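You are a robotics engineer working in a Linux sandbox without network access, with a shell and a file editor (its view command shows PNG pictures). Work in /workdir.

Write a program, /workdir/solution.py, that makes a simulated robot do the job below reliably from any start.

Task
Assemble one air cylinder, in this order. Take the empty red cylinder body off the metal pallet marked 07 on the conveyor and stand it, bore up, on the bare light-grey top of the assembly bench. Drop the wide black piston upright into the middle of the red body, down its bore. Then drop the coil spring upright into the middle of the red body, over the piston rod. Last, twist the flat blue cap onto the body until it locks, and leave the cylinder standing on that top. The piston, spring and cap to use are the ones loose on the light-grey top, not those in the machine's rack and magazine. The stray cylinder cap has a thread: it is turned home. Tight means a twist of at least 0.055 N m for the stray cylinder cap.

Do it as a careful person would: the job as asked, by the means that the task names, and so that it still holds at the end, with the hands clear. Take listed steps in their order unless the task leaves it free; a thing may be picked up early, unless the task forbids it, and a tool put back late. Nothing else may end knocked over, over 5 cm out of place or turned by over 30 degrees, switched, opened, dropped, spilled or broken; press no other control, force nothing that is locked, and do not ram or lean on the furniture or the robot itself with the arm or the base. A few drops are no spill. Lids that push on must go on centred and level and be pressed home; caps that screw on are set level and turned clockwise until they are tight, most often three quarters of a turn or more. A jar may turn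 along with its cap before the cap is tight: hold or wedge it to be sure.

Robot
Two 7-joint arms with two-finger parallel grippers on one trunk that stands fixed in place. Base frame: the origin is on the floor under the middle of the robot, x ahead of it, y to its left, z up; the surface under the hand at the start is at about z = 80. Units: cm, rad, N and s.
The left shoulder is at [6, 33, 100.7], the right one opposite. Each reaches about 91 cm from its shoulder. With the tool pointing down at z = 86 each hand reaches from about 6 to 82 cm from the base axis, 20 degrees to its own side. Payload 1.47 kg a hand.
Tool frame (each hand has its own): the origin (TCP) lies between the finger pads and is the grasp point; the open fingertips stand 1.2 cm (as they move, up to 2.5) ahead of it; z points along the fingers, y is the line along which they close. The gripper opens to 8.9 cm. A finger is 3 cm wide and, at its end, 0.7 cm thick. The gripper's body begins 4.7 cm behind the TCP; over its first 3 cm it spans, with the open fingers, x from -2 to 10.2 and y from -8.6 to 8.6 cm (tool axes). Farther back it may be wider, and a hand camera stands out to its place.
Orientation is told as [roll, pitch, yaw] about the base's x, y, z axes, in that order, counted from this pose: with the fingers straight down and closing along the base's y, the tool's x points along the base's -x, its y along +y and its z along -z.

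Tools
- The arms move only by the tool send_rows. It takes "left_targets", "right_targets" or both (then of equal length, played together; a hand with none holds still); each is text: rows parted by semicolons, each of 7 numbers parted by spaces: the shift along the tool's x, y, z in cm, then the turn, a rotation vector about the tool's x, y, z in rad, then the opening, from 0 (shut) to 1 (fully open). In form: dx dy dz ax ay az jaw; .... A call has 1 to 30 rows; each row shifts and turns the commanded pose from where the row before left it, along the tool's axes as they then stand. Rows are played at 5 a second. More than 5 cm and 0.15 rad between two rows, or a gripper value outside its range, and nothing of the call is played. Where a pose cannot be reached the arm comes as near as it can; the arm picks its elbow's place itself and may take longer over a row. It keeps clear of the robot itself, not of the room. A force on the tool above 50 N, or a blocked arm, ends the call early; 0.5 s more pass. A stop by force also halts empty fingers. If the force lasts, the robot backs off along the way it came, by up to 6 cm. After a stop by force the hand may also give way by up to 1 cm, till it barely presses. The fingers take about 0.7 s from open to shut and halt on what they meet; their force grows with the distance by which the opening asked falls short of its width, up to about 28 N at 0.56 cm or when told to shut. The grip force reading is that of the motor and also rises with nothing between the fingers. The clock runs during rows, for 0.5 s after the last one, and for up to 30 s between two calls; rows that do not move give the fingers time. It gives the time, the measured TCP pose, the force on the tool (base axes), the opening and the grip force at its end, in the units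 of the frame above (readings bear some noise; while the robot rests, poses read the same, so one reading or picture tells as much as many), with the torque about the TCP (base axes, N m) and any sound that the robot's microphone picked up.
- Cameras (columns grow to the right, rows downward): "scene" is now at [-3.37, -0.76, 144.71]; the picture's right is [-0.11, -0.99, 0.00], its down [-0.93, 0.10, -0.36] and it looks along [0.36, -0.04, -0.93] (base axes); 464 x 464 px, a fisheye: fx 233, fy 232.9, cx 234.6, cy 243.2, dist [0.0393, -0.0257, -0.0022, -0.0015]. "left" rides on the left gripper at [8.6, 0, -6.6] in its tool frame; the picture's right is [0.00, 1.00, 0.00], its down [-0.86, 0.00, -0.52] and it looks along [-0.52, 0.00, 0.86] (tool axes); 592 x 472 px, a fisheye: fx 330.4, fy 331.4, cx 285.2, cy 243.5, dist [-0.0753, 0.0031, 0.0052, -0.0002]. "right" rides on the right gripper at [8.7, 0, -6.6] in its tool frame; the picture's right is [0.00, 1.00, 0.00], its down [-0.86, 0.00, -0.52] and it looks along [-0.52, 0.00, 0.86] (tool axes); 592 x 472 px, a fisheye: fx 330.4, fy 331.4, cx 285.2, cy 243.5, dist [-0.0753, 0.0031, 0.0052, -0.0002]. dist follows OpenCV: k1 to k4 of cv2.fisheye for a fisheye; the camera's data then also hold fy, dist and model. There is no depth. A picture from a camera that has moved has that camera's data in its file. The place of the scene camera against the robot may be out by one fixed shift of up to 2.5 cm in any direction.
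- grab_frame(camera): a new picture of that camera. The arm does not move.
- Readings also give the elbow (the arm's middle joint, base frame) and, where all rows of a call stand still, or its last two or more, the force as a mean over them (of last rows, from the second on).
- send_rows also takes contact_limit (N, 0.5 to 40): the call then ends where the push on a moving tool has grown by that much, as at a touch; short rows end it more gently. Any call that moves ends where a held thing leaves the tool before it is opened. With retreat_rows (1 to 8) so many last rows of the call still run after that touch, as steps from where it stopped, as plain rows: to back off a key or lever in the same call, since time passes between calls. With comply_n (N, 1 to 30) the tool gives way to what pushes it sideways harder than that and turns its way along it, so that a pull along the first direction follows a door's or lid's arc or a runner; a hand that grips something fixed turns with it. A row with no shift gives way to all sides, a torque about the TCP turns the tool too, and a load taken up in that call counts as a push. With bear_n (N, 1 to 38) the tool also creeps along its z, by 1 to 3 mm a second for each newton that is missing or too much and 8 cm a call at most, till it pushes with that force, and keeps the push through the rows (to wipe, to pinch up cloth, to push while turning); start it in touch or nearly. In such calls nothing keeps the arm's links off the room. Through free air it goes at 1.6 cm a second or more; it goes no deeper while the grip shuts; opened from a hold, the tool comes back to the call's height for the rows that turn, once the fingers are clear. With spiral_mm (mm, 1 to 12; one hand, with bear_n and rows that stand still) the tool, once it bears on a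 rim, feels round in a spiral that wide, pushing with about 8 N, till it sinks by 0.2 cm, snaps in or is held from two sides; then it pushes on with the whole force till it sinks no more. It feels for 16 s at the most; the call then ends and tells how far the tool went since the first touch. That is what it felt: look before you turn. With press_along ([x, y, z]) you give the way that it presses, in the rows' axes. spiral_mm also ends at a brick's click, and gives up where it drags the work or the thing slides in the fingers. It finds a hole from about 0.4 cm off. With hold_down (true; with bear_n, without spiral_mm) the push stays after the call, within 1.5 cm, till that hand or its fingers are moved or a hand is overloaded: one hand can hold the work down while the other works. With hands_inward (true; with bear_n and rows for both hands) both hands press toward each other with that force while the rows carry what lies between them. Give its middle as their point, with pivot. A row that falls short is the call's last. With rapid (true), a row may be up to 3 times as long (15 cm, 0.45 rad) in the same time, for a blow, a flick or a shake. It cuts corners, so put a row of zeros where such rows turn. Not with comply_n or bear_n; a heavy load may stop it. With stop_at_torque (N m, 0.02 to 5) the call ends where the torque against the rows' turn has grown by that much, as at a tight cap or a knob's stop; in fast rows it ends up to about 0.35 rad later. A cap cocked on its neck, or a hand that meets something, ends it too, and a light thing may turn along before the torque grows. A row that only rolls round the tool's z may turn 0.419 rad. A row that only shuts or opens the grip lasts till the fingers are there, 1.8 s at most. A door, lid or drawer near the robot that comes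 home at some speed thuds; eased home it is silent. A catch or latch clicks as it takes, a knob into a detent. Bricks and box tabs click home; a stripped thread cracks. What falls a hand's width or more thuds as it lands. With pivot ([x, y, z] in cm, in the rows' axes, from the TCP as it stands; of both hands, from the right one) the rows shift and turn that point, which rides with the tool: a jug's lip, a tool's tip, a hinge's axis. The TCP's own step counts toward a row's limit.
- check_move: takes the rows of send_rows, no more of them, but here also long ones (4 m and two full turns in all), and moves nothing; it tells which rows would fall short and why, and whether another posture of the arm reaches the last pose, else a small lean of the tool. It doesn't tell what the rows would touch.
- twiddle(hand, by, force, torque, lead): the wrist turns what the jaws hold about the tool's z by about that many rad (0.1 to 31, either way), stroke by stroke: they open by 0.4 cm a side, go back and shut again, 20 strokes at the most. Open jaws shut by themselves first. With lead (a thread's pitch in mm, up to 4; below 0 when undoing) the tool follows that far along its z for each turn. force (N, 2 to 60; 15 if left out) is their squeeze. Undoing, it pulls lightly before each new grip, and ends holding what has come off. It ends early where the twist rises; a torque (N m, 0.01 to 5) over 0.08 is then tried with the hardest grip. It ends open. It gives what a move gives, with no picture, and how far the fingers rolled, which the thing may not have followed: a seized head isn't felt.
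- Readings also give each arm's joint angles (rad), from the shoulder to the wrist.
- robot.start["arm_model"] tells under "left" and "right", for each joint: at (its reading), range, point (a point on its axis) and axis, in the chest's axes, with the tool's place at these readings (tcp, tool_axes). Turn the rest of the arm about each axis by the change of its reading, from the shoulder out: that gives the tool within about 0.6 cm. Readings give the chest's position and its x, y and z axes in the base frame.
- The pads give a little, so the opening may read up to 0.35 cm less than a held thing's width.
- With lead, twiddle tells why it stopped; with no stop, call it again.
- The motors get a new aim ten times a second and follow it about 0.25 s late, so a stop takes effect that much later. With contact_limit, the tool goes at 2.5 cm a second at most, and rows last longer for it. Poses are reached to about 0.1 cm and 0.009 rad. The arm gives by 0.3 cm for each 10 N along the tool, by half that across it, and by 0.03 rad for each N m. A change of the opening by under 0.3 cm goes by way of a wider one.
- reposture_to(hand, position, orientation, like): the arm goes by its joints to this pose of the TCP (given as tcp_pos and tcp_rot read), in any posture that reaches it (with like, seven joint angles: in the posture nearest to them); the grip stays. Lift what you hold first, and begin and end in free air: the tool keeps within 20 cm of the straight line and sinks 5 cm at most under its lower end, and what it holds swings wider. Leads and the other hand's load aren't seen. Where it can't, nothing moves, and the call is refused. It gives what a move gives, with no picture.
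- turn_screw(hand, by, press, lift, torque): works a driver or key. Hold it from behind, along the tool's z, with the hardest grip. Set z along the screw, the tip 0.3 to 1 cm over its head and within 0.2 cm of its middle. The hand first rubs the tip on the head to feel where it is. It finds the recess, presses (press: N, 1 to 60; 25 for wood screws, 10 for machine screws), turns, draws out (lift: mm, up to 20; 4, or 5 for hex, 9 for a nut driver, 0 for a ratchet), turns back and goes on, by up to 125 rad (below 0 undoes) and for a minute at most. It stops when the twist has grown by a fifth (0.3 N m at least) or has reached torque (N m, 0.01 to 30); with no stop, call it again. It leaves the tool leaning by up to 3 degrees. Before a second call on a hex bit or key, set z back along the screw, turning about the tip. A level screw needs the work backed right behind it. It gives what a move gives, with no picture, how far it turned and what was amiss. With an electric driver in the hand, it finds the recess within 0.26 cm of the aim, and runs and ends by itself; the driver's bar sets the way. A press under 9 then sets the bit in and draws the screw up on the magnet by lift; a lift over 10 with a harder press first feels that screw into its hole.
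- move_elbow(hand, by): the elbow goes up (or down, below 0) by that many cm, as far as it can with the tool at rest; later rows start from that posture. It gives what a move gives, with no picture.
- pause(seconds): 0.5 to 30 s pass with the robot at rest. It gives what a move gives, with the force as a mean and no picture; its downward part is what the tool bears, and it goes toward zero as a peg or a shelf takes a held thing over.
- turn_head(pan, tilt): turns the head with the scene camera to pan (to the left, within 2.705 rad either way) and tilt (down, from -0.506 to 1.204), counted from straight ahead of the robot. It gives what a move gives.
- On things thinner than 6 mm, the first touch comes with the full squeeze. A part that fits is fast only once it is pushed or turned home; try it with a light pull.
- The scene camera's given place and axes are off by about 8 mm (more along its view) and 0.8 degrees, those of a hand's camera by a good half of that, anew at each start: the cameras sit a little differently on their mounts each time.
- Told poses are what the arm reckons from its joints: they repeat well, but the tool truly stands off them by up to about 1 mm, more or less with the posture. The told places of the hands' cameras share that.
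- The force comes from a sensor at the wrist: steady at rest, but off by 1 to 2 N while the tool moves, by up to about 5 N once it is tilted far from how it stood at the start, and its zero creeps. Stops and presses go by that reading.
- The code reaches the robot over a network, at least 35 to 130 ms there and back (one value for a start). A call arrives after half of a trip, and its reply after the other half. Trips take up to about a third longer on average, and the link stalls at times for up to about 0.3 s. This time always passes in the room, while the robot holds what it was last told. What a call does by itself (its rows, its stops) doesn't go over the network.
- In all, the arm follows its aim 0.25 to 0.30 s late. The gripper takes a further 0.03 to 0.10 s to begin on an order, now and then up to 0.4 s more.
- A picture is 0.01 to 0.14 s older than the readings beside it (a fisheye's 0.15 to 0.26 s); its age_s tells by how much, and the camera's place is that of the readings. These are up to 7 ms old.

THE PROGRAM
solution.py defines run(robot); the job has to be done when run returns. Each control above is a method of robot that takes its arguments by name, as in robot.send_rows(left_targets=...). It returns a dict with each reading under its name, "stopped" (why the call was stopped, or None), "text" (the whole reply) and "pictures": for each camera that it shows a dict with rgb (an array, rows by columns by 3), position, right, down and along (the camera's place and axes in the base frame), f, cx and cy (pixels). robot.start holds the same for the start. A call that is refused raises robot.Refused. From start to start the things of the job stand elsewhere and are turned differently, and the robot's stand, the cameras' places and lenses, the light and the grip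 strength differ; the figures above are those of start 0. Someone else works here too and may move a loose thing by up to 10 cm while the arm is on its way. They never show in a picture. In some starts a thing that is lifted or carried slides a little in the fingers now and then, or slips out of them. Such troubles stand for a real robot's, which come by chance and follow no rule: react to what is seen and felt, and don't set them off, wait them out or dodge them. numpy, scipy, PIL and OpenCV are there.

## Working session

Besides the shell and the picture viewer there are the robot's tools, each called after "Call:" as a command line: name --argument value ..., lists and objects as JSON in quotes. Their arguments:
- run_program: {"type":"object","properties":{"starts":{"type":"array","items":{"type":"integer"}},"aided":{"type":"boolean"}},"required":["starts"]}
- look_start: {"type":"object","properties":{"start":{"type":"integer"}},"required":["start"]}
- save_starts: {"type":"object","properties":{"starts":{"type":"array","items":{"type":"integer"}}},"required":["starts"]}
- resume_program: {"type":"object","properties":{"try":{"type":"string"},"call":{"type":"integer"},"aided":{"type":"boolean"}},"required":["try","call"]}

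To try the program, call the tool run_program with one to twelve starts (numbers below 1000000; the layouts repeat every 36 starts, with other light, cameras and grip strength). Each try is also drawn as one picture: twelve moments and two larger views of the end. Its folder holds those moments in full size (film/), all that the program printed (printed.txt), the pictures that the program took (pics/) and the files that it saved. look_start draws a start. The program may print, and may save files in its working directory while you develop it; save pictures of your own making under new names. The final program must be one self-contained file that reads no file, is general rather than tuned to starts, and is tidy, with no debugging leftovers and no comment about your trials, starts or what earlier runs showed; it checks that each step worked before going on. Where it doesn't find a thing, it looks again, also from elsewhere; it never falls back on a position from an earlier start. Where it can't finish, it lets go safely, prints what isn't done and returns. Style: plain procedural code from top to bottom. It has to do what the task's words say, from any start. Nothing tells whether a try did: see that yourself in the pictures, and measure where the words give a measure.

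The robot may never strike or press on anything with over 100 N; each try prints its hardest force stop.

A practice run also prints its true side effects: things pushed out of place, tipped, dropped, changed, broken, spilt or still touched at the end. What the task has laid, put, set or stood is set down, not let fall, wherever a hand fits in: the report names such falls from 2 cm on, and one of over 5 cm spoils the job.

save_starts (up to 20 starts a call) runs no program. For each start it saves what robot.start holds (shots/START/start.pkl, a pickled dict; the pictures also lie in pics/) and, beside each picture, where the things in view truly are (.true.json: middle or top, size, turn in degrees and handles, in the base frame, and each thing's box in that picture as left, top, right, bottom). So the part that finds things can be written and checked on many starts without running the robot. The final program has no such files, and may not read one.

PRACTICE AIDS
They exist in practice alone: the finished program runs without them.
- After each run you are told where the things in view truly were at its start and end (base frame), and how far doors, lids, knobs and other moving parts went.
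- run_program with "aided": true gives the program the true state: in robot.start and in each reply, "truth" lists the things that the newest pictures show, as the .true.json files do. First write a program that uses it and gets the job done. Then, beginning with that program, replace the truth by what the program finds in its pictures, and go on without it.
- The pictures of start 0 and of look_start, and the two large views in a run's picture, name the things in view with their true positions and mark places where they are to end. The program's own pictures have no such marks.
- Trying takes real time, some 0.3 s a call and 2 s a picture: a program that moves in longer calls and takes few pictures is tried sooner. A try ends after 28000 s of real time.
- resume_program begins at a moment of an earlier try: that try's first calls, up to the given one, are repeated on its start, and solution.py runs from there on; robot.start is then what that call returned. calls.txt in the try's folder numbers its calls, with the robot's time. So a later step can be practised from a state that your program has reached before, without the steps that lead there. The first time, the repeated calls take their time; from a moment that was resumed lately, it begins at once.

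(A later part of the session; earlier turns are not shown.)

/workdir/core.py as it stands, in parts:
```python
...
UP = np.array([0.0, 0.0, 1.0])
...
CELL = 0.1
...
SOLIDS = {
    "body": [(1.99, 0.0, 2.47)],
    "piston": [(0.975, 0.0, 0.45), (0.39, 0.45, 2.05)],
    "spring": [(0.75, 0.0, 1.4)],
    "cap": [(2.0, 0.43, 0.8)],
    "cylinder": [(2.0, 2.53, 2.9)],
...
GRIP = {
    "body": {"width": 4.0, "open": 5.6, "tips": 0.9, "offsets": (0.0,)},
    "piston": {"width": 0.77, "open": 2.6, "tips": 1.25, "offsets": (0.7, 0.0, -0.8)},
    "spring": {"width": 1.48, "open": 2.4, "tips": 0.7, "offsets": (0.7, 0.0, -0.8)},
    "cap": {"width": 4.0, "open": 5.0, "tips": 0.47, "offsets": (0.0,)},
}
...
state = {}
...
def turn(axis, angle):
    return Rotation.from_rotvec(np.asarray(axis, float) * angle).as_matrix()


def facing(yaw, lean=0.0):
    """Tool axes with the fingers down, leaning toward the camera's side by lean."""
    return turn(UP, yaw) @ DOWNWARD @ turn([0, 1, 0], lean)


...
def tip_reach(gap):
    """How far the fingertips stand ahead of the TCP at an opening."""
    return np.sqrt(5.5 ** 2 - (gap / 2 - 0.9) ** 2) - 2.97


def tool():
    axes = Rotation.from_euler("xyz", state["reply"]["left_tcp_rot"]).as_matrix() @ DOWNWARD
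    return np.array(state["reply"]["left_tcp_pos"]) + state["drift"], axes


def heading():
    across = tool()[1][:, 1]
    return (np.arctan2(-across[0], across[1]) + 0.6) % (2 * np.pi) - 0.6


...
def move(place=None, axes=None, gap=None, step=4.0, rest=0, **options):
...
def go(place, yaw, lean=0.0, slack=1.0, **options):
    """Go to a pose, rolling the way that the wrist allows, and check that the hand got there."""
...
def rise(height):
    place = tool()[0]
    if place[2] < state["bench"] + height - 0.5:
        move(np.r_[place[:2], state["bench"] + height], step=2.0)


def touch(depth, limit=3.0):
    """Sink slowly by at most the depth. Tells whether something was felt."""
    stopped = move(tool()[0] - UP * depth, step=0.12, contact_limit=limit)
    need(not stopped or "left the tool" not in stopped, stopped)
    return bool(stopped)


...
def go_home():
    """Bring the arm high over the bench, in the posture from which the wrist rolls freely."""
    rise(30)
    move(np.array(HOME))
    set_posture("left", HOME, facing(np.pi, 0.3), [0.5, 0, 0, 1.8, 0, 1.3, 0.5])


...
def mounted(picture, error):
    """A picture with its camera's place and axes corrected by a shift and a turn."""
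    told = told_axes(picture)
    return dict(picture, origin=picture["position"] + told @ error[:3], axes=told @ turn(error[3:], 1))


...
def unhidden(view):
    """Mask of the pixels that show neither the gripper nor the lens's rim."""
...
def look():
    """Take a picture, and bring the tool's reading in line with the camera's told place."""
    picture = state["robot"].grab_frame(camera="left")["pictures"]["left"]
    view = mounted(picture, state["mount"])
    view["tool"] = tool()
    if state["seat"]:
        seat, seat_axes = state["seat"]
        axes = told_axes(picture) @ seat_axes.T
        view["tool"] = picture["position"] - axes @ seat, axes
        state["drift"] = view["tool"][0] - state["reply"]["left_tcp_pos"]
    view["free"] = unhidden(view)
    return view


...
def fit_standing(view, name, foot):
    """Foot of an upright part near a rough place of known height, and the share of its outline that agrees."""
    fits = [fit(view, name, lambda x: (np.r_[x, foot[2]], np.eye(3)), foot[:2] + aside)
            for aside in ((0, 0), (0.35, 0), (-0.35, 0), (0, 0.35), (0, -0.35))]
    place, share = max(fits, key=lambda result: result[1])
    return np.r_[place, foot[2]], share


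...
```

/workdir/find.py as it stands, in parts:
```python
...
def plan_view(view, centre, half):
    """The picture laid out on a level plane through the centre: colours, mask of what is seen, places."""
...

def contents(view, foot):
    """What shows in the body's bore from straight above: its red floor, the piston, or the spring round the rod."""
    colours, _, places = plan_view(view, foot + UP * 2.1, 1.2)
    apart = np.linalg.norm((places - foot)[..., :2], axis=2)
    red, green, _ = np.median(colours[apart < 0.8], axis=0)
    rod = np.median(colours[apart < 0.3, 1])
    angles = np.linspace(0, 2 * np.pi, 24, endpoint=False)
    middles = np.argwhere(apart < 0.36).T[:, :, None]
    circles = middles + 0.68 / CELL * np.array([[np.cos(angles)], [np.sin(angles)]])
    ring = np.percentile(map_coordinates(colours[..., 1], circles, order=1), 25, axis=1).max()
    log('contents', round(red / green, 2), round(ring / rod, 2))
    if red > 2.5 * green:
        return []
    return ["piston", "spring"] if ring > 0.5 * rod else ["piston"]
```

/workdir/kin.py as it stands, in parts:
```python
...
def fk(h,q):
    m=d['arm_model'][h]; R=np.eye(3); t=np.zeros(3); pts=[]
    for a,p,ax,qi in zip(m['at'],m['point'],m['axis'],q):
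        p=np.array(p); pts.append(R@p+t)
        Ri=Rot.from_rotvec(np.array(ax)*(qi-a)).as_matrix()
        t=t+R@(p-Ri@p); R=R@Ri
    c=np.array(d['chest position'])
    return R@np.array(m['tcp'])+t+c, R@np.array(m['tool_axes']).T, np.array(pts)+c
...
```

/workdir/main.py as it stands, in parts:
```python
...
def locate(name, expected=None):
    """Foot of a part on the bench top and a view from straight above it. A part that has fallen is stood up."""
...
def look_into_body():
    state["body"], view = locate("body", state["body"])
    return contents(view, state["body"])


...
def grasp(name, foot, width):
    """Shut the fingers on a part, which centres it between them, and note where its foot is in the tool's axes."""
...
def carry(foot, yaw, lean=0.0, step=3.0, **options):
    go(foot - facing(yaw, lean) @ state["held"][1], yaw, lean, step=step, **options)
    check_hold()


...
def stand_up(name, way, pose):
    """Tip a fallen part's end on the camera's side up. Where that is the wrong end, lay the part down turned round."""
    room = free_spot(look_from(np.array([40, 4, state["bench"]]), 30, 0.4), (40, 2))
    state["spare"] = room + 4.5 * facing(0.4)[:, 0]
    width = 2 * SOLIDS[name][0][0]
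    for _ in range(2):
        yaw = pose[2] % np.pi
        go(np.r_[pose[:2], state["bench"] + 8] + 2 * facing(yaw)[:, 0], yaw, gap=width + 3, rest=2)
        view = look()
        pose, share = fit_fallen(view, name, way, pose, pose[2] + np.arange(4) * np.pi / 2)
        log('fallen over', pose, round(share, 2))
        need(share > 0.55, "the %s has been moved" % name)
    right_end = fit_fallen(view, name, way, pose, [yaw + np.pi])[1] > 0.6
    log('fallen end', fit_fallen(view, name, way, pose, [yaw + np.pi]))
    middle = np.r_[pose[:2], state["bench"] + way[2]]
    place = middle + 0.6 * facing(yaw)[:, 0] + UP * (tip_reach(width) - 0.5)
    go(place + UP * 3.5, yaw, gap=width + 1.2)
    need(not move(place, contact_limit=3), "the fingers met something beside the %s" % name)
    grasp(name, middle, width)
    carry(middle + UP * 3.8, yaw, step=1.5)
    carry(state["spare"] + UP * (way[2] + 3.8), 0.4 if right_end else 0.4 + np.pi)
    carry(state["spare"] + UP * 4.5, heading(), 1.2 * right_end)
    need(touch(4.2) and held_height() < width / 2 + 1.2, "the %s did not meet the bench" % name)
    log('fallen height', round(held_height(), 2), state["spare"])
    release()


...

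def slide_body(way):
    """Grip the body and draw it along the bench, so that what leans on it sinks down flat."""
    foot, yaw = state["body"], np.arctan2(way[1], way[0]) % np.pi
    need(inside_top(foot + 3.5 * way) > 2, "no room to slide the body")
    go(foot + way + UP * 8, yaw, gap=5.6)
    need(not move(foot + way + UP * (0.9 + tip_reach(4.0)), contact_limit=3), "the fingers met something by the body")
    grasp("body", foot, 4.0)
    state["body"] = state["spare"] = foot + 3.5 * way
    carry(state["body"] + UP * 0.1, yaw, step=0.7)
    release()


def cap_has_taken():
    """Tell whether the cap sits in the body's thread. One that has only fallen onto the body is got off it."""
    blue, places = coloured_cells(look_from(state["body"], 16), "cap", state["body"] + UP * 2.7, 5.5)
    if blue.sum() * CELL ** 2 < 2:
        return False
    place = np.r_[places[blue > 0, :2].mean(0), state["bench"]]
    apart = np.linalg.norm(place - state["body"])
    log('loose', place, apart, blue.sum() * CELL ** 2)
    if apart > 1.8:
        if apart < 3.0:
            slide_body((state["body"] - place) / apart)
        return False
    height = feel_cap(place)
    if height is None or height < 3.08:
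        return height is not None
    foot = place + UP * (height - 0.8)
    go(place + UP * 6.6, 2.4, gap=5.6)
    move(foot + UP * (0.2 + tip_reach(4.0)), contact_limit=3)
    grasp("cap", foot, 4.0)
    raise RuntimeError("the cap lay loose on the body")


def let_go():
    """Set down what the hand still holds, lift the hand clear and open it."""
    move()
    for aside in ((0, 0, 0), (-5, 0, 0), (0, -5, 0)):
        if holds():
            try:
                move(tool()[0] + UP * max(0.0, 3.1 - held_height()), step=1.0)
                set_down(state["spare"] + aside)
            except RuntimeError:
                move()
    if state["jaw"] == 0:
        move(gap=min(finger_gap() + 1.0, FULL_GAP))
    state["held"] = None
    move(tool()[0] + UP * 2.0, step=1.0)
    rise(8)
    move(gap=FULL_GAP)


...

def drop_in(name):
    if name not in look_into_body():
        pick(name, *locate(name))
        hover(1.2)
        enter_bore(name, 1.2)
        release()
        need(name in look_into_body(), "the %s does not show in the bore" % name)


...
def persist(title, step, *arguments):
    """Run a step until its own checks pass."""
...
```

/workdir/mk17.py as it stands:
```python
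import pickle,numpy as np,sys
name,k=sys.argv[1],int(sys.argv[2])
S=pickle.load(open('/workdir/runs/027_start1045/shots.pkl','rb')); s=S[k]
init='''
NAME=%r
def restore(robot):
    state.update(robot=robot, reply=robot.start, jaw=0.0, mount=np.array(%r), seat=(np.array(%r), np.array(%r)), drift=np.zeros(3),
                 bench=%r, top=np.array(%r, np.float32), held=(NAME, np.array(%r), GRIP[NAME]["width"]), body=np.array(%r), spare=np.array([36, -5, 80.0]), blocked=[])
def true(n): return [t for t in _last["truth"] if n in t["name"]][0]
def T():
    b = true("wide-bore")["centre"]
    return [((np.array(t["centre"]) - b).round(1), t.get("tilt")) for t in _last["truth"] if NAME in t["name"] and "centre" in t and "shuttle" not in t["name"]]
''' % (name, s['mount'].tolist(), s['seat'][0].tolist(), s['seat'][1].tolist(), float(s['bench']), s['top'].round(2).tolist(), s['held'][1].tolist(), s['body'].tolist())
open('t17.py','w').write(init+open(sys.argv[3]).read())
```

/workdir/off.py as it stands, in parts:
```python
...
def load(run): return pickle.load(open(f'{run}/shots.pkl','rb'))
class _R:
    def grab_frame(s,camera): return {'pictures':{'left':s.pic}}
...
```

View /workdir/v/rim.png

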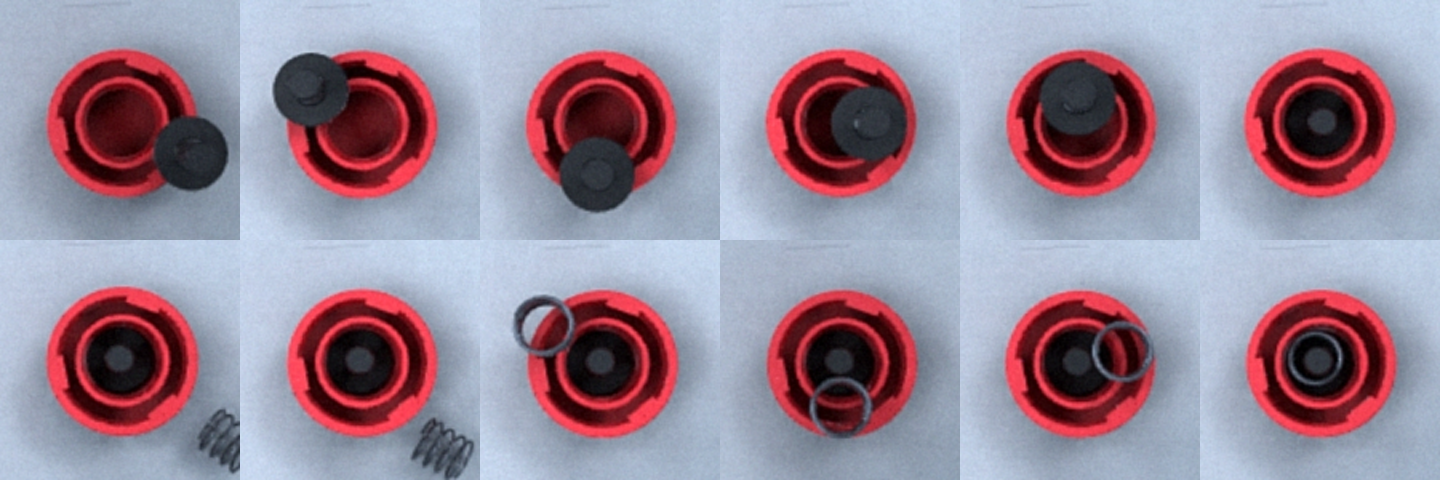

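```bash
cd /workdir && grep -n " 16[0-3]\.[0-9] s" runs/039_start1045/calls.txt; head -30 kin.py; cat > t18.py <<'E'
def run(robot):
    r = robot.start
    print(r["left_tcp_pos"], r["left_tcp_rot"], r["left_joint angles"], r["left_elbow"])
    robot.grab_frame(camera="scene")
    robot.turn_head(pan=0.1, tilt=0.8)
    robot.grab_frame(camera="scene")
    robot.grab_frame(camera="right")
E
cp t18.py solution.py
```

```text
111:111 162.1 s send_rows
112:112 162.9 s send_rows
113:113 163.8 s send_rows
import pickle,numpy as np
from scipy.spatial.transform import Rotation as Rot
from scipy.optimize import least_squares
from lib0 import ori
d=pickle.load(open('shots/1/start.pkl','rb'))
def fk(h,q):
    m=d['arm_model'][h]; R=np.eye(3); t=np.zeros(3); pts=[]
    for a,p,ax,qi in zip(m['at'],m['point'],m['axis'],q):
        p=np.array(p); pts.append(R@p+t)
        Ri=Rot.from_rotvec(np.array(ax)*(qi-a)).as_matrix()
        t=t+R@(p-Ri@p); R=R@Ri
    c=np.array(d['chest position'])
    return R@np.array(m['tcp'])+t+c, R@np.array(m['tool_axes']).T, np.array(pts)+c
def ik(h,p,R,q0,w=0.02):
    rng=np.array(d['arm_model'][h]['range'])
    def f(q):
        a,b,_=fk(h,q)
        return np.r_[a-p,30*Rot.from_matrix(b@R.T).as_rotvec(),w*(q-q0)]
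    s=least_squares(f,np.clip(q0,rng[:,0]+.06,rng[:,1]-.06),bounds=(rng[:,0]+.05,rng[:,1]-.05))
    return s.x,np.abs(s.fun[:6]).max()
if __name__=='__main__':
    np.set_printoptions(precision=2,suppress=True,linewidth=160)
    for s in range(36):
        e=pickle.load(open(f'shots/{s}/start.pkl','rb'))
        print(s,np.array(e['left_joint angles']),np.array(e['left_elbow']),np.array(e['right_joint angles']), fk('left',e['left_joint angles'])[0]-e['left_tcp_pos'])
```

Call:
resume_program --try "039_start1045" --call 111

```text
start 1045: the program ran to its end; ended at 164 s after 4 calls; force stops 0; side effects: spring tipped; spring is still touched; picture: runs/040_start1045/film.png
truly, at the start (base frame, cm): wide-bore cylinder body middle [64.8, 36.5, 98.1], turned -78.0 degrees; bench top top [36.5, -37.3, 80.0], turned -90.0 degrees; wide piston middle [43.9, 11.2, 81.0], turned 154.0 degrees; coil spring middle [39.8, -14.1, 80.7], turned 161.0 degrees; stray cylinder cap middle [48.5, -2.3, 80.4], turned -90.0 degrees
truly, at the end (base frame, cm): wide-bore cylinder body middle [40.5, 3.2, 81.2], turned -79.0 degrees; bench top top [36.5, -37.3, 80.0], turned -90.0 degrees; wide piston middle [40.6, 3.3, 81.3], turned 146.0 degrees; coil spring middle [35.9, -10.1, 84.4], turned 157.0 degrees; stray cylinder cap middle [48.5, -2.3, 80.4], turned -90.0 degrees; right plug front thumb screw middle [63.4, -18.8, 86.0], turned to 0.0 degrees (shut 0.0, open 270.0); right signal plug middle [65.7, -18.8, 85.1], turned -90.0 degrees; right plug rear thumb screw middle [68.0, -18.8, 86.0], turned to 0.0 degrees (shut 0.0, open 270.0); right signal cable middle [69.1, -16.1, 86.2]; gauge lever middle [60.6, -47.3, 94.0], turned to -0.0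 degrees (shut 0.0, open 55.0); left signal plug middle [65.7, 16.7, 85.1], turned -90.0 degrees; left plug rear thumb screw middle [68.0, 16.7, 86.0], turned to 0.0 degrees (shut 0.0, open 270.0); gauge zero key middle [66.0, -51.7, 96.1], slid to -0.0 (shut 0.0, open 0.3); left signal cable middle [69.0, 20.1, 85.8]
truly, parts that move: left plug rear thumb screw turns from 0 (shut) to 270 (open) degrees: 0 at the start, 0 to 0 on the way, 0 at the end; right plug front thumb screw turns from 0 (shut) to 270 (open) degrees: 0 at the start, 0 to 0 on the way, 0 at the end; right plug rear thumb screw turns from 0 (shut) to 270 (open) degrees: 0 at the start, 0 to 0 on the way, 0 at the end; gauge lever turns from 0 (shut) to 55 (open) degrees: -0 at the start, -0 to -0 on the way, -0 at the end; gauge zero key slides from 0 (shut) to 3 (open) mm: -0 at the start, -0 to -0 on the way, -0 at the end
[36.77, -9.73, 86.16] [-0.018, 0.862, 0.387] [-0.262, 1.281, 1.361, 1.637, -0.401, 1.314, -1.658] [34.8, 35.38, 107.99]
```

```bash
cd /workdir && d=$(ls -d runs/040*); ls $d/pics; python3 - <<'E'
import glob,numpy as np,cv2,re
from PIL import Image
d=glob.glob('runs/040*')[0]
P=sorted(glob.glob(d+'/pics/*scene.png'))
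Image.fromarray(np.hstack([cv2.resize(np.array(Image.open(p).convert('RGB')),(760,760),interpolation=cv2.INTER_CUBIC) for p in (P[0],P[-1])])).save('v/blk.png')
from kin import fk
t=open(d+'/printed.txt').read()
q=[float(v) for v in re.findall(r'\[([^\]]*)\]',t)[2].split(',')]
np.set_printoptions(precision=1,suppress=True); print(fk('left',q)[2])
E
```

```text
140_scene.json
140_scene.png
142_scene.json
142_scene.png
143_right.json
143_right.png
[[  6.   33.  100.7]
 [  6.   33.  100.7]
 [ 33.1  40.3 109.1]
 [ 34.8  35.4 108. ]
 [ 50.6   4.5 102.6]
 [ 50.6   4.5 102.6]
 [ 47.2  -5.2  95.9]]
```

View /workdir/v/blk.png

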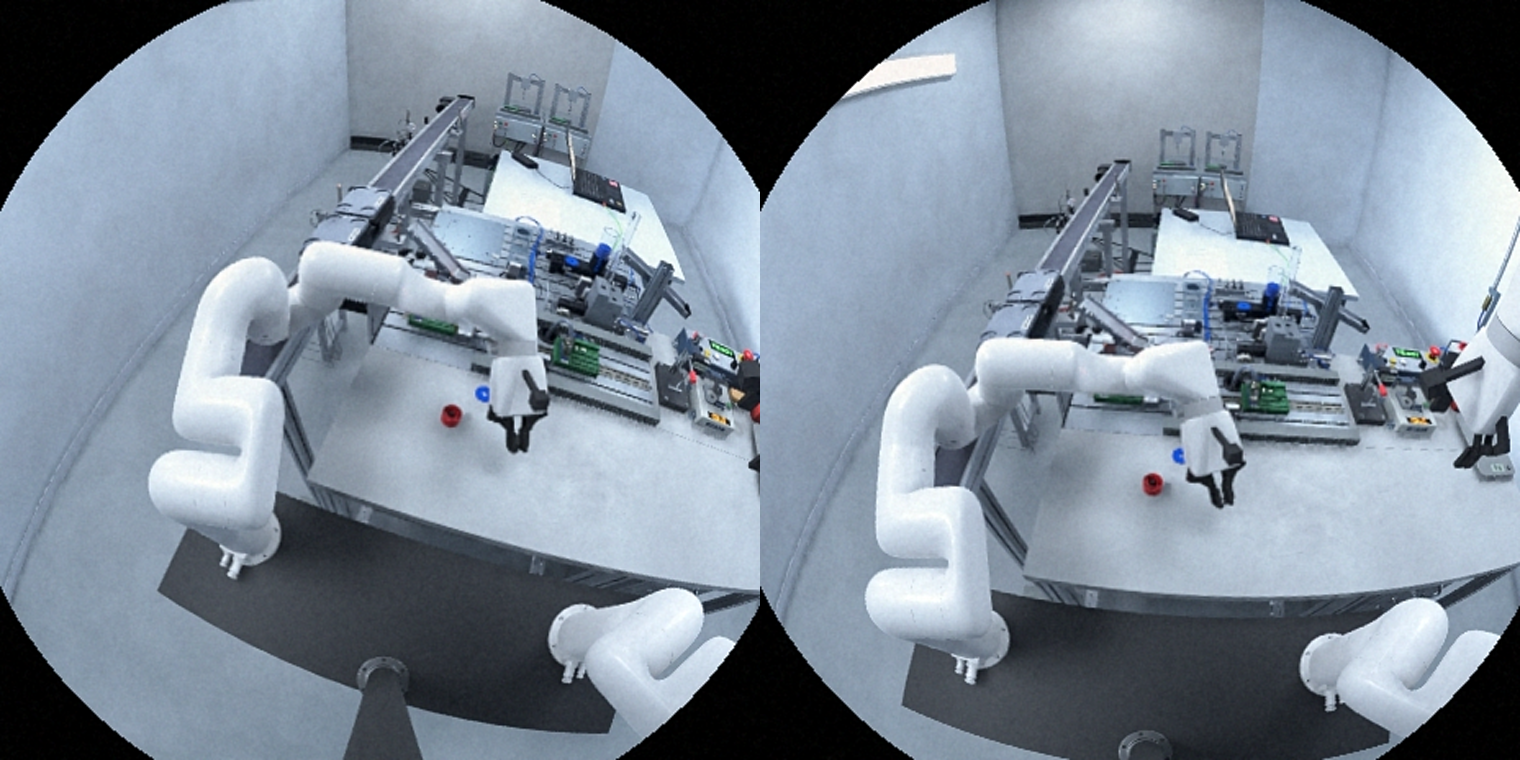

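```bash
cd /workdir && python3 - <<'E'
import pickle,glob,numpy as np
E=[]
for f in glob.glob('runs/02[367]*/shots.pkl'):
    for s in pickle.load(open(f,'rb')): E.append((*s['r']['left_elbow'],s['tag']))
A=np.array([e[:3] for e in E]); o=np.argsort(A[:,2])[:6]
print(len(E),[E[i] for i in o]); m=A[:,1]>27; print('over conveyor side', A[m][np.argsort(A[m,2])[:4]])
E
cat > t18.py <<'E'

def run(robot):
    state.update(robot=robot, reply=robot.start, jaw=0.2, mount=np.zeros(6), seat=None, drift=np.zeros(3),
                 bench=80.0, top=np.zeros((0, 2), np.float32), held=None, body=None)
    own = np.array([-0.6, 0, 2.0])
    E = lambda: np.round(state["reply"]["left_elbow"]).astype(int).tolist()
    for yaw, up in ((0.4, 0), (0.4, 1), (1.0, 0), (1.0, 1), (1.5, 1)):
        for spot in ((36, -10), (36, 2), (33, 10)):
            go_home()
            p = np.r_[spot, 92.0]
            go(p - facing(1.0) @ own, 1.0)
            go(p - facing(yaw) @ own, yaw)
            out = [E()]
            for lean in (0.6, 1.2):
                if up:
                    state["reply"] = robot.move_elbow(hand="left", by=20); out.append(("up", E()))
                s = move(p - facing(yaw, lean) @ own, facing(yaw, lean)); out.append(E())
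                if s: out.append(s[:60]); break
            print(yaw, up, spot, *out, round(np.linalg.norm(tool()[0] - p + facing(yaw, 1.2) @ own), 1), np.round(state["reply"]["left_joint angles"], 1))
            move(tool()[0] + UP * 6)
E
cat core.py find.py main.py t18.py dbg.py > solution.py
```

```text
1343 [(-20.51, 28.5, 113.6, 'survey'), (32.01, 34.18, 115.2, 'pick'), (-13.12, 15.51, 115.39, 'inspect'), (-12.9, 15.51, 115.61, 'inspect'), (-19.61, 34.1, 115.9, 'survey'), (-12.78, 15.7, 115.99, 'inspect')]
over conveyor side [[-20.51  28.5  113.6 ]
 [ 32.01  34.18 115.2 ]
 [-19.61  34.1  115.9 ]
 [-19.5   34.3  116.  ]]
```

Call:
resume_program --try "027_start1045" --call 135

```text
start 1045: the program ran to its end; ended at 472 s after 138 calls; force stops 0; side effects: none; picture: runs/041_start1045/film.png
truly, at the start (base frame, cm): wide-bore cylinder body middle [64.8, 36.5, 98.1], turned -78.0 degrees; bench top top [36.5, -37.3, 80.0], turned -90.0 degrees; wide piston middle [43.9, 11.2, 81.0], turned 154.0 degrees; coil spring middle [39.8, -14.1, 80.7], turned 161.0 degrees; stray cylinder cap middle [48.5, -2.3, 80.4], turned -90.0 degrees
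truly, at the end (base frame, cm): wide-bore cylinder body middle [41.1, 2.7, 81.2], turned -101.0 degrees; bench top top [36.5, -37.3, 80.0], turned -90.0 degrees; wide piston middle [41.2, 2.8, 81.3], turned 123.0 degrees; coil spring middle [41.2, 2.9, 81.5], turned 141.0 degrees; stray cylinder cap middle [41.1, 2.7, 82.5], turned -126.0 degrees; left signal plug middle [65.7, 16.7, 85.1], turned -90.0 degrees; gauge lever middle [60.6, -47.3, 94.0], turned to -0.0 degrees (shut 0.0, open 55.0); left signal cable middle [69.0, 20.1, 85.8]; gauge zero key middle [66.0, -51.7, 96.1], slid to -0.0 (shut 0.0, open 0.3)
truly, parts that move: gauge lever turns from 0 (shut) to 55 (open) degrees: -0 at the start, -0 to -0 on the way, -0 at the end; spring shuttle slides from 0 (shut) to 76 (open) mm: 0 at the start, 0 to 0 on the way, 0 at the end; left clamp knob turns from 0 (shut) to 90 (open) degrees: 0 at the start, 0 to 0 on the way, 0 at the end; coupler strap slides from 0 (shut) to 8 (open) mm: 0 at the start, 0 to 0 on the way, 0 at the end; right clamp knob turns from 0 (shut) to 90 (open) degrees: 0 at the start, 0 to 0 on the way, 0 at the end; gauge zero key slides from 0 (shut) to 3 (open) mm: -0 at the start, -0 to -0 on the way, -0 at the end
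0.4 0 (36, -10) [13, 24, 128] [19, 23, 126] [28, 23, 119] 0.1 [ 0.4  0.8  0.2  1.4  0.8  1.8 -2.3]
0.4 0 (36, 2) [8, 32, 130] [14, 27, 129] [24, 23, 122] 0.0 [ 0.6  0.6 -0.3  1.6  0.8  2.  -2.6]
0.4 0 (33, 10) [5, 40, 130] [10, 32, 130] [21, 21, 124] 0.1 [ 0.9  0.5 -0.7  1.8  0.8  2.1 -2.9]
0.4 1 (36, -10) [13, 24, 128] ('up', [13, 24, 128]) [19, 23, 126] ('up', [19, 23, 126]) [27, 23, 119] 0.1 [ 0.4  0.7  0.2  1.4  0.8  1.8 -2.3]
0.4 1 (36, 2) [8, 32, 130] ('up', [8, 32, 130]) [14, 26, 129] ('up', [14, 26, 129]) [24, 23, 122] 0.0 [ 0.6  0.6 -0.3  1.6  0.8  2.  -2.6]
0.4 1 (33, 10) [5, 40, 130] ('up', [5, 40, 130]) [10, 32, 130] ('up', [10, 32, 130]) [21, 21, 124] 0.1 [ 0.9  0.5 -0.7  1.8  0.8  2.1 -2.9]
1.0 0 (36, -10) [13, 24, 128] [13, 27, 129] [18, 26, 127] 0.1 [ 0.5  0.3  0.   2.1  1.3  1.3 -2.4]
1.0 0 (36, 2) [8, 31, 130] [9, 32, 130] [16, 27, 128] 0.1 [ 0.8  0.2 -0.6  2.2  1.2  1.6 -2.5]
1.0 0 (33, 10) [5, 39, 130] [6, 42, 129] [13, 26, 129] 0.0 [ 1.3  0.3 -1.3  2.3  1.1  1.8 -2.7]
1.0 1 (36, -10) [13, 24, 128] ('up', [13, 24, 128]) [13, 27, 129] ('up', [13, 27, 129]) [19, 27, 127] 0.0 [ 0.4  0.3  0.1  2.1  1.2  1.3 -2.4]
1.0 1 (36, 2) [8, 31, 130] ('up', [8, 31, 130]) [9, 32, 130] ('up', [9, 32, 130]) [16, 27, 128] 0.0 [ 0.8  0.2 -0.6  2.2  1.2  1.6 -2.5]
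1.0 1 (33, 10) [5, 39, 130] ('up', [5, 39, 130]) [6, 42, 129] ('up', [5, 40, 130]) [14, 29, 129] 0.1 [ 1.   0.2 -1.   2.4  1.   1.7 -2.6]
1.5 1 (36, -10) [13, 24, 128] ('up', [13, 24, 128]) [9, 29, 130] ('up', [9, 29, 130]) [11, 29, 130] 0.0 [ 0.7  0.  -0.   2.4  1.8  0.9 -2.4]
1.5 1 (36, 2) [8, 31, 130] ('up', [8, 31, 130]) [6, 38, 130] ('up', [6, 38, 130]) [9, 38, 130] 0.1 [ 1.3 -0.2 -0.9  2.6  1.4  1.  -2.4]
1.5 1 (33, 10) [4, 38, 130] ('up', [4, 38, 130]) [2, 47, 126] ('up', [0, 44, 128]) [4, 50, 125] 0.1 [ 1.2 -0.7 -1.1  2.8  0.9  0.8 -2.2]
```

```bash
cd /workdir && python3 - <<'E'
import pickle,glob,numpy as np,collections
for s in pickle.load(open('runs/039_start1045/shots.pkl','rb'))[:8]: print(s['n'],s['tag'],s['r']['left_elbow'],s['r']['left_joint angles'])
D=collections.defaultdict(list)
for f in glob.glob('runs/02[367]*/shots.pkl'):
    for s in pickle.load(open(f,'rb')):
        e=s['r']['left_elbow']
        if e[0]>15: D[s['tag']].append(e+[f[5:18]])
for k,v in D.items():
    v.sort(key=lambda e:e[2]); print(k,len(v),sum(e[2]<122 for e in v),sum(e[2]<123 and e[1]>27 for e in v),v[:3])
E
```

```text
1 run [23.6, 40.28, 123.49] [-0.672, 0.663, 1.489, 2.201, -0.798, 1.035, -0.668]
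8 run [11.51, 35.9, 129.79] [-1.264, 0.251, 2.152, 2.534, -0.731, 0.688, 1.447]
11 survey [10.2, 49.1, 125.41] [-1.527, 0.717, 2.421, 2.344, -0.833, 1.234, 1.208]
13 inspect [10.69, 33.49, 130.11] [-1.216, 0.178, 2.203, 2.499, -0.654, 0.681, 1.484]
15 stand_up [11.7, 44.18, 127.7] [-1.372, 0.557, 2.443, 2.382, -0.785, 1.14, 1.438]
17 stand_up [19.49, 32.69, 127.2] [-0.353, 0.382, 1.22, 2.112, -0.457, 0.942, 0.517]
19 stand_up [24.62, 37.11, 123.59] [-0.494, 0.66, 1.489, 2.136, -0.763, 1.087, -0.766]
40 survey [-2.31, 37.69, 128.89] [0.564, -0.503, 0.08, 2.403, -0.248, 0.93, 0.757]
calibrate 180 3 0 [[27.49, 24.19, 119.4, '023_start1013'], [27.11, 24.49, 119.91, '023_start1013'], [23.5, 20.89, 121.59, '023_start1013']]
pick 64 11 13 [[32.01, 34.18, 115.2, '023_start1014'], [30.81, 36.02, 116.88, '026_start1028'], [30.0, 28.5, 117.79, '023_start1013']]
hover 8 1 1 [[23.38, 46.91, 120.49, '023_start1017'], [22.09, 43.12, 123.61, '027_start1045'], [15.29, 45.69, 126.01, '026_start1030']]
inspect 32 7 2 [[25.7, 49.01, 116.2, '027_start1036'], [22.19, 13.4, 116.21, '026_start1026'], [21.79, 13.21, 116.4, '026_start1026']]
prepare 1 0 0 [[16.01, 23.09, 126.9, '023_start1013']]
take_from_conveyor 2 0 0 [[19.41, 35.51, 127.22, '023_start1013'], [17.98, 31.92, 127.91, '023_start1016']]
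stand_up 2 0 0 [[20.21, 22.21, 124.61, '027_start1041'], [21.1, 23.78, 124.69, '027_start1041']]
survey 4 0 0 [[15.2, 23.51, 127.31, '026_start1026'], [15.19, 23.41, 127.4, '026_start1026'], [15.11, 23.39, 127.4, '026_start1026']]
```

```bash
cd /workdir && python3 - <<'E'
s=open('core.py').read()
s=s.replace('''def touch(depth, limit=3.0):''','''def raise_elbow():
    state["reply"] = state["robot"].move_elbow(hand="left", by=20)


def touch(depth, limit=3.0):''')
s=s.replace('''    """Take a picture, and bring the tool's reading in line with the camera's told place."""
''','''    """Take a picture, with the elbow well over the conveyor, and bring the tool's reading in line with the camera's."""
    x, y, z = state["reply"]["left_elbow"]
    if x > 15 and y > 27 and z < 125:
        raise_elbow()
''')
open('core.py','w').write(s)

s=open('find.py').read()
s=s.replace('''def contents(view, foot):''','''def on_rim(view, name, foot):
    """Foot of a piston or spring that stands on the body's rim and hides its red, or None."""
    colours, _, places = plan_view(view, foot + UP * 2.9, 3.2)
    rim = np.abs(np.linalg.norm((places - foot)[..., :2], axis=2) - 1.5) < 0.35
    hidden = np.where(colours[..., 0] < 1.3 * colours[..., 1], 1.0, -1.0) * rim
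    ring = cv2.circle(np.zeros((21, 21)), (10, 10), int(SOLIDS[name][0][0] / CELL), 1)
    score = cv2.filter2D(hidden, -1, ring / ring.sum())
    best = np.unravel_index(np.argmax(score), score.shape)
    log('rim', round(score[best], 2), places[best] - foot)
    return places[best] - UP * 0.43 if score[best] > 0.1 else None


def contents(view, foot):''')
open('find.py','w').write(s)

s=open('main.py').read()
s=s.replace('''    carry(state["spare"] + UP * 4.5, heading(), 1.2 * right_end)
''','''    raise_elbow()
    carry(state["spare"] + UP * 4.5, heading(), 1.2 * right_end)
''')
s=s.replace('''def slide_body(way):''','''def take_off(name, foot, yaw):
    """Grip a part that has fallen onto the body and end the attempt, which sets it back on the bench."""
    grip = GRIP[name]
    go(foot + UP * 5.5, yaw, gap=grip["open"] + 0.7)
    move(foot + UP * (grip["tips"] - 0.2 + tip_reach(grip["width"])), contact_limit=3)
    grasp(name, foot, grip["width"])
    raise RuntimeError("the %s lay loose on the body" % name)


def slide_body(way):''')
old=s[s.index('    if height is None or height < 3.08:'):s.index('def let_go')]
s=s.replace(old,'''    if height is not None and height > 3.08:
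        rise(7)
        take_off("cap", place + UP * (height - 0.8), 2.4)
    return height is not None


''')
s=s.replace('''def drop_in(name):
    if name not in look_into_body():
''','''def drop_in(name):
    state["body"], view = locate("body", state["body"])
    loose = on_rim(view, name, state["body"])
    if loose is not None:
        x, y, _ = loose - state["body"]
        take_off(name, loose, np.arctan2(x, -y) % np.pi)
    if name not in contents(view, state["body"]):
''')
open('main.py','w').write(s)
E
cat > o10.py <<'E'
import pickle,glob,numpy as np,cv2
exec(open('core.py').read()); exec(open('find.py').read())
L=[]
def log(*a): L.append(a)
def view_of(s):
    state.update(reply=s['r'],drift=np.zeros(3),bench=s['bench'])
    v=mounted(s['pic'],s['mount']); v['tool']=tool(); v['free']=unhidden(v); return v
def truth(s,n): return [t for t in s['truth'] or [] if n in t['name']]
np.set_printoptions(precision=2,suppress=True)
for r,name,key in (('038','piston','wide piston'),('039','spring','coil')):
    for s in pickle.load(open('runs/%s_start1045/shots.pkl'%r,'rb')):
        if s['tag']=='run' and not s['held'] and truth(s,key):
            v=view_of(s); f=fit_standing(v,'body',s['body'])[0]; got=on_rim(v,name,f)
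            print(name,L[-1][1],L[-1][2][:2],'true',(np.array(truth(s,key)[0]['centre'])-truth(s,'wide-bore')[0]['centre']))
sc=[]
for f in glob.glob('runs/02[367]*/shots.pkl'):
    for s in pickle.load(open(f,'rb')):
        b=truth(s,'wide-bore'); c=truth(s,'stray')
        if s['tag']=='inspect' and b and b[0].get('tilt',0)<3 and np.hypot(*(s['pic']['position'][:2]-b[0]['centre'][:2]))<1.6 and (not c or c[0]['centre'][2]<81):
            v=view_of(s); foot=fit_standing(v,'body',np.r_[b[0]['centre'][:2],s['bench']])[0]
            for n in ('piston','spring'): on_rim(v,n,foot); sc.append((L[-1][1],f[5:18],s['n'],n))
sc.sort(reverse=True); print(len(sc),sc[:6])
E
python3 o10.py
```

```text
piston 0.0 [2.1 2.6] true [-3.3 -5.4 -0.5]
piston 0.35 [-0.9 -1.9] true [-0.8 -1.8  2.3]
piston 0.37 [1.2 1.7] true [0.9 1.3 2.3]
piston 0.46 [-1.  0.] true [-1.3  0.1  2.3]
piston 0.44 [ 0.  -0.7] true [ 0.  -0.7  2.3]
piston 0.42 [0.6 0.1] true [0.6 0.1 2.3]
piston 0.0 [2.1 2.6] true [ 0.  -0.1  0.1]
spring 0.0 [0.  0.3] true [-2.3 -3.3 -0.4]
spring 0.0 [0.  0.3] true [-2.6 -2.5 -0.4]
spring 0.17 [0.9 1.4] true [1.  1.5 2. ]
spring 0.11 [-1.3  0. ] true [-1.1  0.1  2. ]
spring 0.14 [ 0.3 -1.2] true [ 0.3 -1.   2. ]
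spring 0.0 [0.  0.3] true [0.2 0.2 0.3]
532 [(np.float64(0.0), '027_start1045', 98, 'spring'), (np.float64(0.0), '027_start1045', 98, 'piston'), (np.float64(0.0), '027_start1045', 94, 'spring'), (np.float64(0.0), '027_start1045', 94, 'piston'), (np.float64(0.0), '027_start1045', 92, 'spring'), (np.float64(0.0), '027_start1045', 92, 'piston')]
```

```bash
cd /workdir && sed -i 's/if score\[best\] > 0.1 else None/if score[best] > 0.06 else None/' find.py && cat > b18.py <<'E'
def run(robot):
    global enter_bore
    restore(robot); look()
    keep = enter_bore
    drops = [(1.9, 4.3), (1.6, 1), (1.35, 3), (1.1, 5.5), (0.95, 2.0), (2.3, 4.0)]
    def sabotage(name, yaw):
        if not drops: return keep(name, yaw)
        d, a = drops.pop(0)
        carry(state["body"] + UP * 3.05 + turn(UP, a) @ [d, 0, 0], 1.2)
        move(gap=GRIP[NAME]["width"] + 0.7, rest=2); state["held"] = None
        look(); move(); print("dropped", d, T())
        raise RuntimeError("test drop")
    enter_bore = sabotage
    for k in range(2):
        if k == 0:
            try: sabotage(NAME, 1.2)
            except RuntimeError: pass
        let_go(); go_home()
        if persist(NAME, drop_in, NAME): print("done"); break
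    let_go(); rise(20)
E
python3 mk17.py piston 16 b18.py; cat core.py find.py main.py t17.py dbg.py > solution.py; python3 -m py_compile solution.py
```

```text
(no output)
```

Call:
resume_program --try "027_start1045" --call 61 --aided true

```text
start 1045: the program ran to its end; ended at 554 s after 304 calls; force stops 0; side effects: none; picture: runs/042_start1045/film.png
truly, at the start (base frame, cm): wide-bore cylinder body middle [64.8, 36.5, 98.1], turned -78.0 degrees; bench top top [36.5, -37.3, 80.0], turned -90.0 degrees; wide piston middle [43.9, 11.2, 81.0], turned 154.0 degrees; coil spring middle [39.8, -14.1, 80.7], turned 161.0 degrees; stray cylinder cap middle [48.5, -2.3, 80.4], turned -90.0 degrees
truly, at the end (base frame, cm): wide-bore cylinder body middle [40.5, 3.3, 81.2], turned -78.0 degrees; bench top top [36.5, -37.3, 80.0], turned -90.0 degrees; wide piston middle [40.6, 3.4, 81.3], turned -173.0 degrees; coil spring middle [39.8, -14.1, 80.7], turned 161.0 degrees; stray cylinder cap middle [48.7, -2.1, 80.4], turned -90.0 degrees; gauge lever middle [60.6, -47.3, 94.0], turned to -0.0 degrees (shut 0.0, open 55.0); right plug front thumb screw middle [63.4, -18.8, 86.0], turned to 0.0 degrees (shut 0.0, open 270.0); right signal plug middle [65.7, -18.8, 85.1], turned -90.0 degrees; right signal cable middle [69.1, -16.1, 86.2]; right plug rear thumb screw middle [68.0, -18.8, 86.0], turned to 0.0 degrees (shut 0.0, open 270.0); gauge zero key middle [66.0, -51.7, 96.1], slid to -0.0 (shut 0.0, open 0.3)
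truly, parts that move: left plug front thumb screw turns from 0 (shut) to 270 (open) degrees: 0 at the start, 0 to 0 on the way, 0 at the end; left plug rear thumb screw turns from 0 (shut) to 270 (open) degrees: 0 at the start, 0 to 0 on the way, 0 at the end; right plug front thumb screw turns from 0 (shut) to 270 (open) degrees: 0 at the start, 0 to 0 on the way, 0 at the end; right plug rear thumb screw turns from 0 (shut) to 270 (open) degrees: 0 at the start, 0 to 0 on the way, 0 at the end; gauge lever turns from 0 (shut) to 55 (open) degrees: -0 at the start, -0 to -0 on the way, -0 at the end; gauge zero key slides from 0 (shut) to 3 (open) mm: -0 at the start, -0 to -0 on the way, -0 at the end
dropped 1.9 [(array([-0.8, -1.7,  2.3]), 0)]
While piston: the piston lay loose on the body.
dropped 1.6 [(array([0.8, 1.4, 2.3]), 0)]
While piston: test drop.
While piston: the piston lay loose on the body.
dropped 1.35 [(array([-1.2,  0.3,  2.3]), 4)]
While piston: test drop.
While piston: the piston lay loose on the body.
dropped 1.1 [(array([ 0.8, -0.6,  2.3]), 4)]
While piston: test drop.
While piston: the piston lay loose on the body.
dropped 0.95 [(array([-0.3,  0.8,  2.3]), 3)]
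While piston: test drop.
While piston: the piston lay loose on the body.
dropped 2.3 [(array([-4.8, -4.2, -0.5]), 109)]
While piston: test drop.
While piston: the piston has been moved.
While piston: the piston had fallen over.
done
```

```bash
cd /workdir && python3 mk17.py spring 23 b18.py; cat core.py find.py main.py t17.py dbg.py > solution.py; python3 -m py_compile solution.py
```

```text
(no output)
```

Call:
resume_program --try "027_start1045" --call 86 --aided true

```text
start 1045: the program ran to its end; ended at 964 s after 546 calls; force stops 2, the hardest at 50 N; side effects: none; picture: runs/043_start1045/film.png
truly, at the start (base frame, cm): wide-bore cylinder body middle [64.8, 36.5, 98.1], turned -78.0 degrees; bench top top [36.5, -37.3, 80.0], turned -90.0 degrees; wide piston middle [43.9, 11.2, 81.0], turned 154.0 degrees; coil spring middle [39.8, -14.1, 80.7], turned 161.0 degrees; stray cylinder cap middle [48.5, -2.3, 80.4], turned -90.0 degrees
truly, at the end (base frame, cm): wide-bore cylinder body middle [40.8, 3.0, 81.2], turned -79.0 degrees; bench top top [36.5, -37.3, 80.0], turned -90.0 degrees; wide piston middle [40.8, 3.0, 81.3], turned 146.0 degrees; coil spring middle [41.7, 2.2, 83.2], turned 172.0 degrees; left plug front thumb screw middle [63.4, 16.7, 86.0], turned to 0.0 degrees (shut 0.0, open 270.0); left signal plug middle [65.7, 16.7, 85.1], turned -90.0 degrees; left signal cable middle [69.0, 20.1, 85.8]; left plug rear thumb screw middle [68.0, 16.7, 86.0], turned to 0.0 degrees (shut 0.0, open 270.0); stray cylinder cap middle [48.5, -2.3, 80.4], turned -90.0 degrees; gauge lever middle [60.6, -47.3, 94.0], turned to -0.0 degrees (shut 0.0, open 55.0); workpiece pallet middle [88.6, 39.8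, 95.4], turned -90.0 degrees; gauge zero key middle [66.0, -51.7, 96.1], slid to -0.0 (shut 0.0, open 0.3)
truly, parts that move: left plug rear thumb screw turns from 0 (shut) to 270 (open) degrees: 0 at the start, 0 to 0 on the way, 0 at the end; right plug front thumb screw turns from 0 (shut) to 270 (open) degrees: 0 at the start, 0 to 0 on the way, 0 at the end; right plug rear thumb screw turns from 0 (shut) to 270 (open) degrees: 0 at the start, 0 to 0 on the way, 0 at the end; gauge lever turns from 0 (shut) to 55 (open) degrees: -0 at the start, -0 to -0 on the way, -0 at the end; gauge zero key slides from 0 (shut) to 3 (open) mm: -0 at the start, -0 to -0 on the way, -0 at the end; left plug front thumb screw turns from 0 (shut) to 270 (open) degrees: 0 at the start, 0 to 0 on the way, 0 at the end; left clamp knob turns from 0 (shut) to 90 (open) degrees: 0 at the start, 0 to 0 on the way, 0 at the end; coupler strap slides from 0 (shut) to 8 (open) mm: 0 at the start, 0 to 0 on the way, 0 at the end
dropped 1.9 [(array([-0.8, -1.7,  2. ]), 0)]
While spring: the spring lay loose on the body.
dropped 1.6 [(array([0.9, 1.4, 2. ]), 0)]
While spring: test drop.
While spring: the spring has been moved.
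While spring: the spring lay loose on the body.
dropped 1.35 [(array([-1.2,  0.2,  2. ]), 4)]
While spring: test drop.
While spring: the spring lay loose on the body.
dropped 1.1 [(array([ 0.9, -0.7,  2. ]), 4)]
While spring: test drop.
While spring: the spring is not in the fingers.
While spring: the spring is not to be seen on the bench top.
While spring: stopped in row 3 (left hand): the force on the tool passed its limit at 50 N (the readings are from after the stop).
While spring: the spring is not to be seen on the bench top.
While spring: the spring is not to be seen on the bench top.
While spring: the spring is not to be seen on the bench top.
While spring: the spring is not to be seen on the bench top.
While spring: the spring is not to be seen on the bench top.
While spring: the spring is not to be seen on the bench top.
While spring: the spring is not to be seen on the bench top.
While spring: the spring is not to be seen on the bench top.
While spring: stopped in row 4 (left hand): the force on the tool passed its limit at 50 N (the readings are from after the stop).
While spring: the spring is not to be seen on the bench top.
```

```bash
cd /workdir && f=runs/043_start1045/log.txt; grep "^rim" $f | tr '\n' '|' | sed 's/  */ /g'; echo; L=$(grep -n "not in the fingers" $f | head -1 | cut -d: -f1); sed -n "$((L-8)),$((L+6))p" $f | cut -c1-150; echo ...; L=$(grep -n "passed its limit" $f | head -1 | cut -d: -f1); sed -n "$((L-9)),$((L+2))p" $f | cut -c1-150; echo ...;  L=$(grep -n "passed its limit" $f | tail -1 | cut -d: -f1); sed -n "$((L-7)),$((L))p" $f | cut -c1-150
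```

```text
rim 0.17 [-0.8 -1.7 2.9]|rim 0.0 [0. 0.3 2.9]|rim 0.06 [0.9 1.4 2.9]|rim 0.11 [0.9 1.4 2.9]|rim 0.0 [0. 0.3 2.9]|rim 0.11 [-1.3 0.2 2.9]|rim 0.0 [0. 0.3 2.9]|rim 0.14 [ 1.8 -1.6 2.9]|rim 0.06 [ 1.3 -2.1 2.9]|rim 0.06 [ 1. -0.9 2.9]|rim 0.03 [ 2.3 -1. 2.9]|rim 0.03 [ 2.2 -1.2 2.9]|rim 0.03 [ 2.3 -1. 2.9]|rim 0.06 [ 1.3 -2.1 2.9]|rim 0.03 [ 2.2 -1.1 2.9]|rim 0.03 [ 2.3 -1. 2.9]|rim 0.0 [-1. 3. 2.9]|rim 0.03 [ 2.3 -1. 2.9]|rim 0.03 [ 2.3 -1. 2.9]|rim 0.03 [ 2.3 -1. 2.9]|
inspect body [40.556  3.065 80.004] 0.8839590443686007
rim 0.14 [ 1.8 -1.6  2.9]
  #186 399.4 send l [42.43, 1.62, 87.97] [0.0, 0.005, 0.845] F [0.2, -0.5, 0.9] T [0.04, 0.02, 0.0] g 3.07 0.0 
  #187 401.0 send l [42.44, 1.51, 86.37] [0.0, 0.005, 0.846] F [0.3, 0.3, 0.9] T [-0.02, 0.06, 0.0] g 3.07 0.2 stopped in row 1 (left hand): TOUCH
  #188 402.3 send l [42.45, 1.5, 86.42] [0.0, 0.005, 0.846] F [0.1, 0.1, 2.0] T [-0.02, 0.03, 0.0] g 0.0 22.9 
      CHANGED body ([40.5, 3.2, 81.2], 0) ([40.9, 2.9, 81.6], 10)
      CHANGED piston ([40.6, 3.2, 81.3], 0) ([41.0, 2.9, 81.7], 10)
      CHANGED spring ([41.4, 2.5, 83.2], 4) ([42.1, 1.9, 83.3], 6)
TROUBLE the spring is not in the fingers
  #189 403.1 send l [42.45, 1.5, 86.42] [0.0, 0.005, 0.846] F [0.2, -0.2, 1.7] T [0.02, 0.04, 0.0] g 0.0 22.5 
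      in hand spring [-0.08  0.53  3.12] tilt 6 [42.1, 1.9, 83.3]
  #190 404.2 send l [42.46, 1.51, 86.44] [0.0, 0.003, 0.846] F [0.1, -0.2, 3.2] T [0.06, 0.05, 0.0] g 1.0 0.2 
      CHANGED body ([40.9, 2.8, 81.6], 10) ([40.8, 3.0, 81.3], 1)
      CHANGED piston ([41.0, 2.9, 81.7], 10) ([40.8, 3.0, 81.4], 1)
      in hand spring [-0.02  1.03  3.24] tilt 2 [41.7, 2.2, 83.2]
...
  #243 pic 59 inspect
inspect spring [55.288 24.847 80.004] 0.42857142857142855
  #244 488.3 send l [49.11, 25.01, 87.12] [0.003, 0.3, 3.142] F [0.5, -0.2, 0.4] T [0.03, 0.08, 0.02] g 8.84 0.0 
  #245 pic 60 inspect
inspect spring [55.63  25.518 80.004] 0.35294117647058826
inspect spring [51.65  26.425 80.004] 0.6111111111111112
  #246 490.0 send l [45.49, 26.22, 87.26] [-0.014, 0.302, 3.131] F [3.3, -6.5, 0.9] T [0.48, 0.27, -0.09] g 8.81 0.1 
  #247 pic 61 inspect
inspect spring [55.237 24.941 80.004] 0.42857142857142855
  #248 491.6 send l [45.2, 26.11, 87.29] [-0.036, 0.309, 3.009] F [0.1, -1.3, 0.8] T [0.12, 0.06, 0.07] g 8.84 0.0 stops so far: 1, the hardest at 50 
TROUBLE stopped in row 3 (left hand): the force on the tool passed its limit at 50 N (the readings are from after the stop); the commanded pose is now
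  #249 492.4 send l [45.19, 26.08, 87.32] [-0.031, 0.305, 3.013] F [0.0, -2.5, 1.1] T [0.23, 0.05, 0.1] g 8.84 0.1 stops so far: 1, the hardest at 50 
...
  #509 pic 163 inspect
inspect spring [55.605 25.544 80.004] 0.35294117647058826
inspect spring [51.577 26.289 80.004] 0.5555555555555556
  #510 914.0 send l [45.41, 26.18, 87.18] [-0.007, 0.299, 3.133] F [2.9, -3.6, 0.4] T [0.25, 0.29, -0.02] g 8.81 0.0 stops so far: 1, the hardest at 5
  #511 pic 164 inspect
inspect spring [55.217 24.887 80.004] 0.5714285714285714
  #512 915.8 send l [45.21, 26.03, 87.2] [-0.036, 0.304, 2.913] F [1.2, -0.4, 0.3] T [0.02, 0.17, 0.0] g 8.84 0.0 stops so far: 2, the hardest at 50 N
TROUBLE stopped in row 4 (left hand): the force on the tool passed its limit at 50 N (the readings are from after the stop); the commanded pose is now
```

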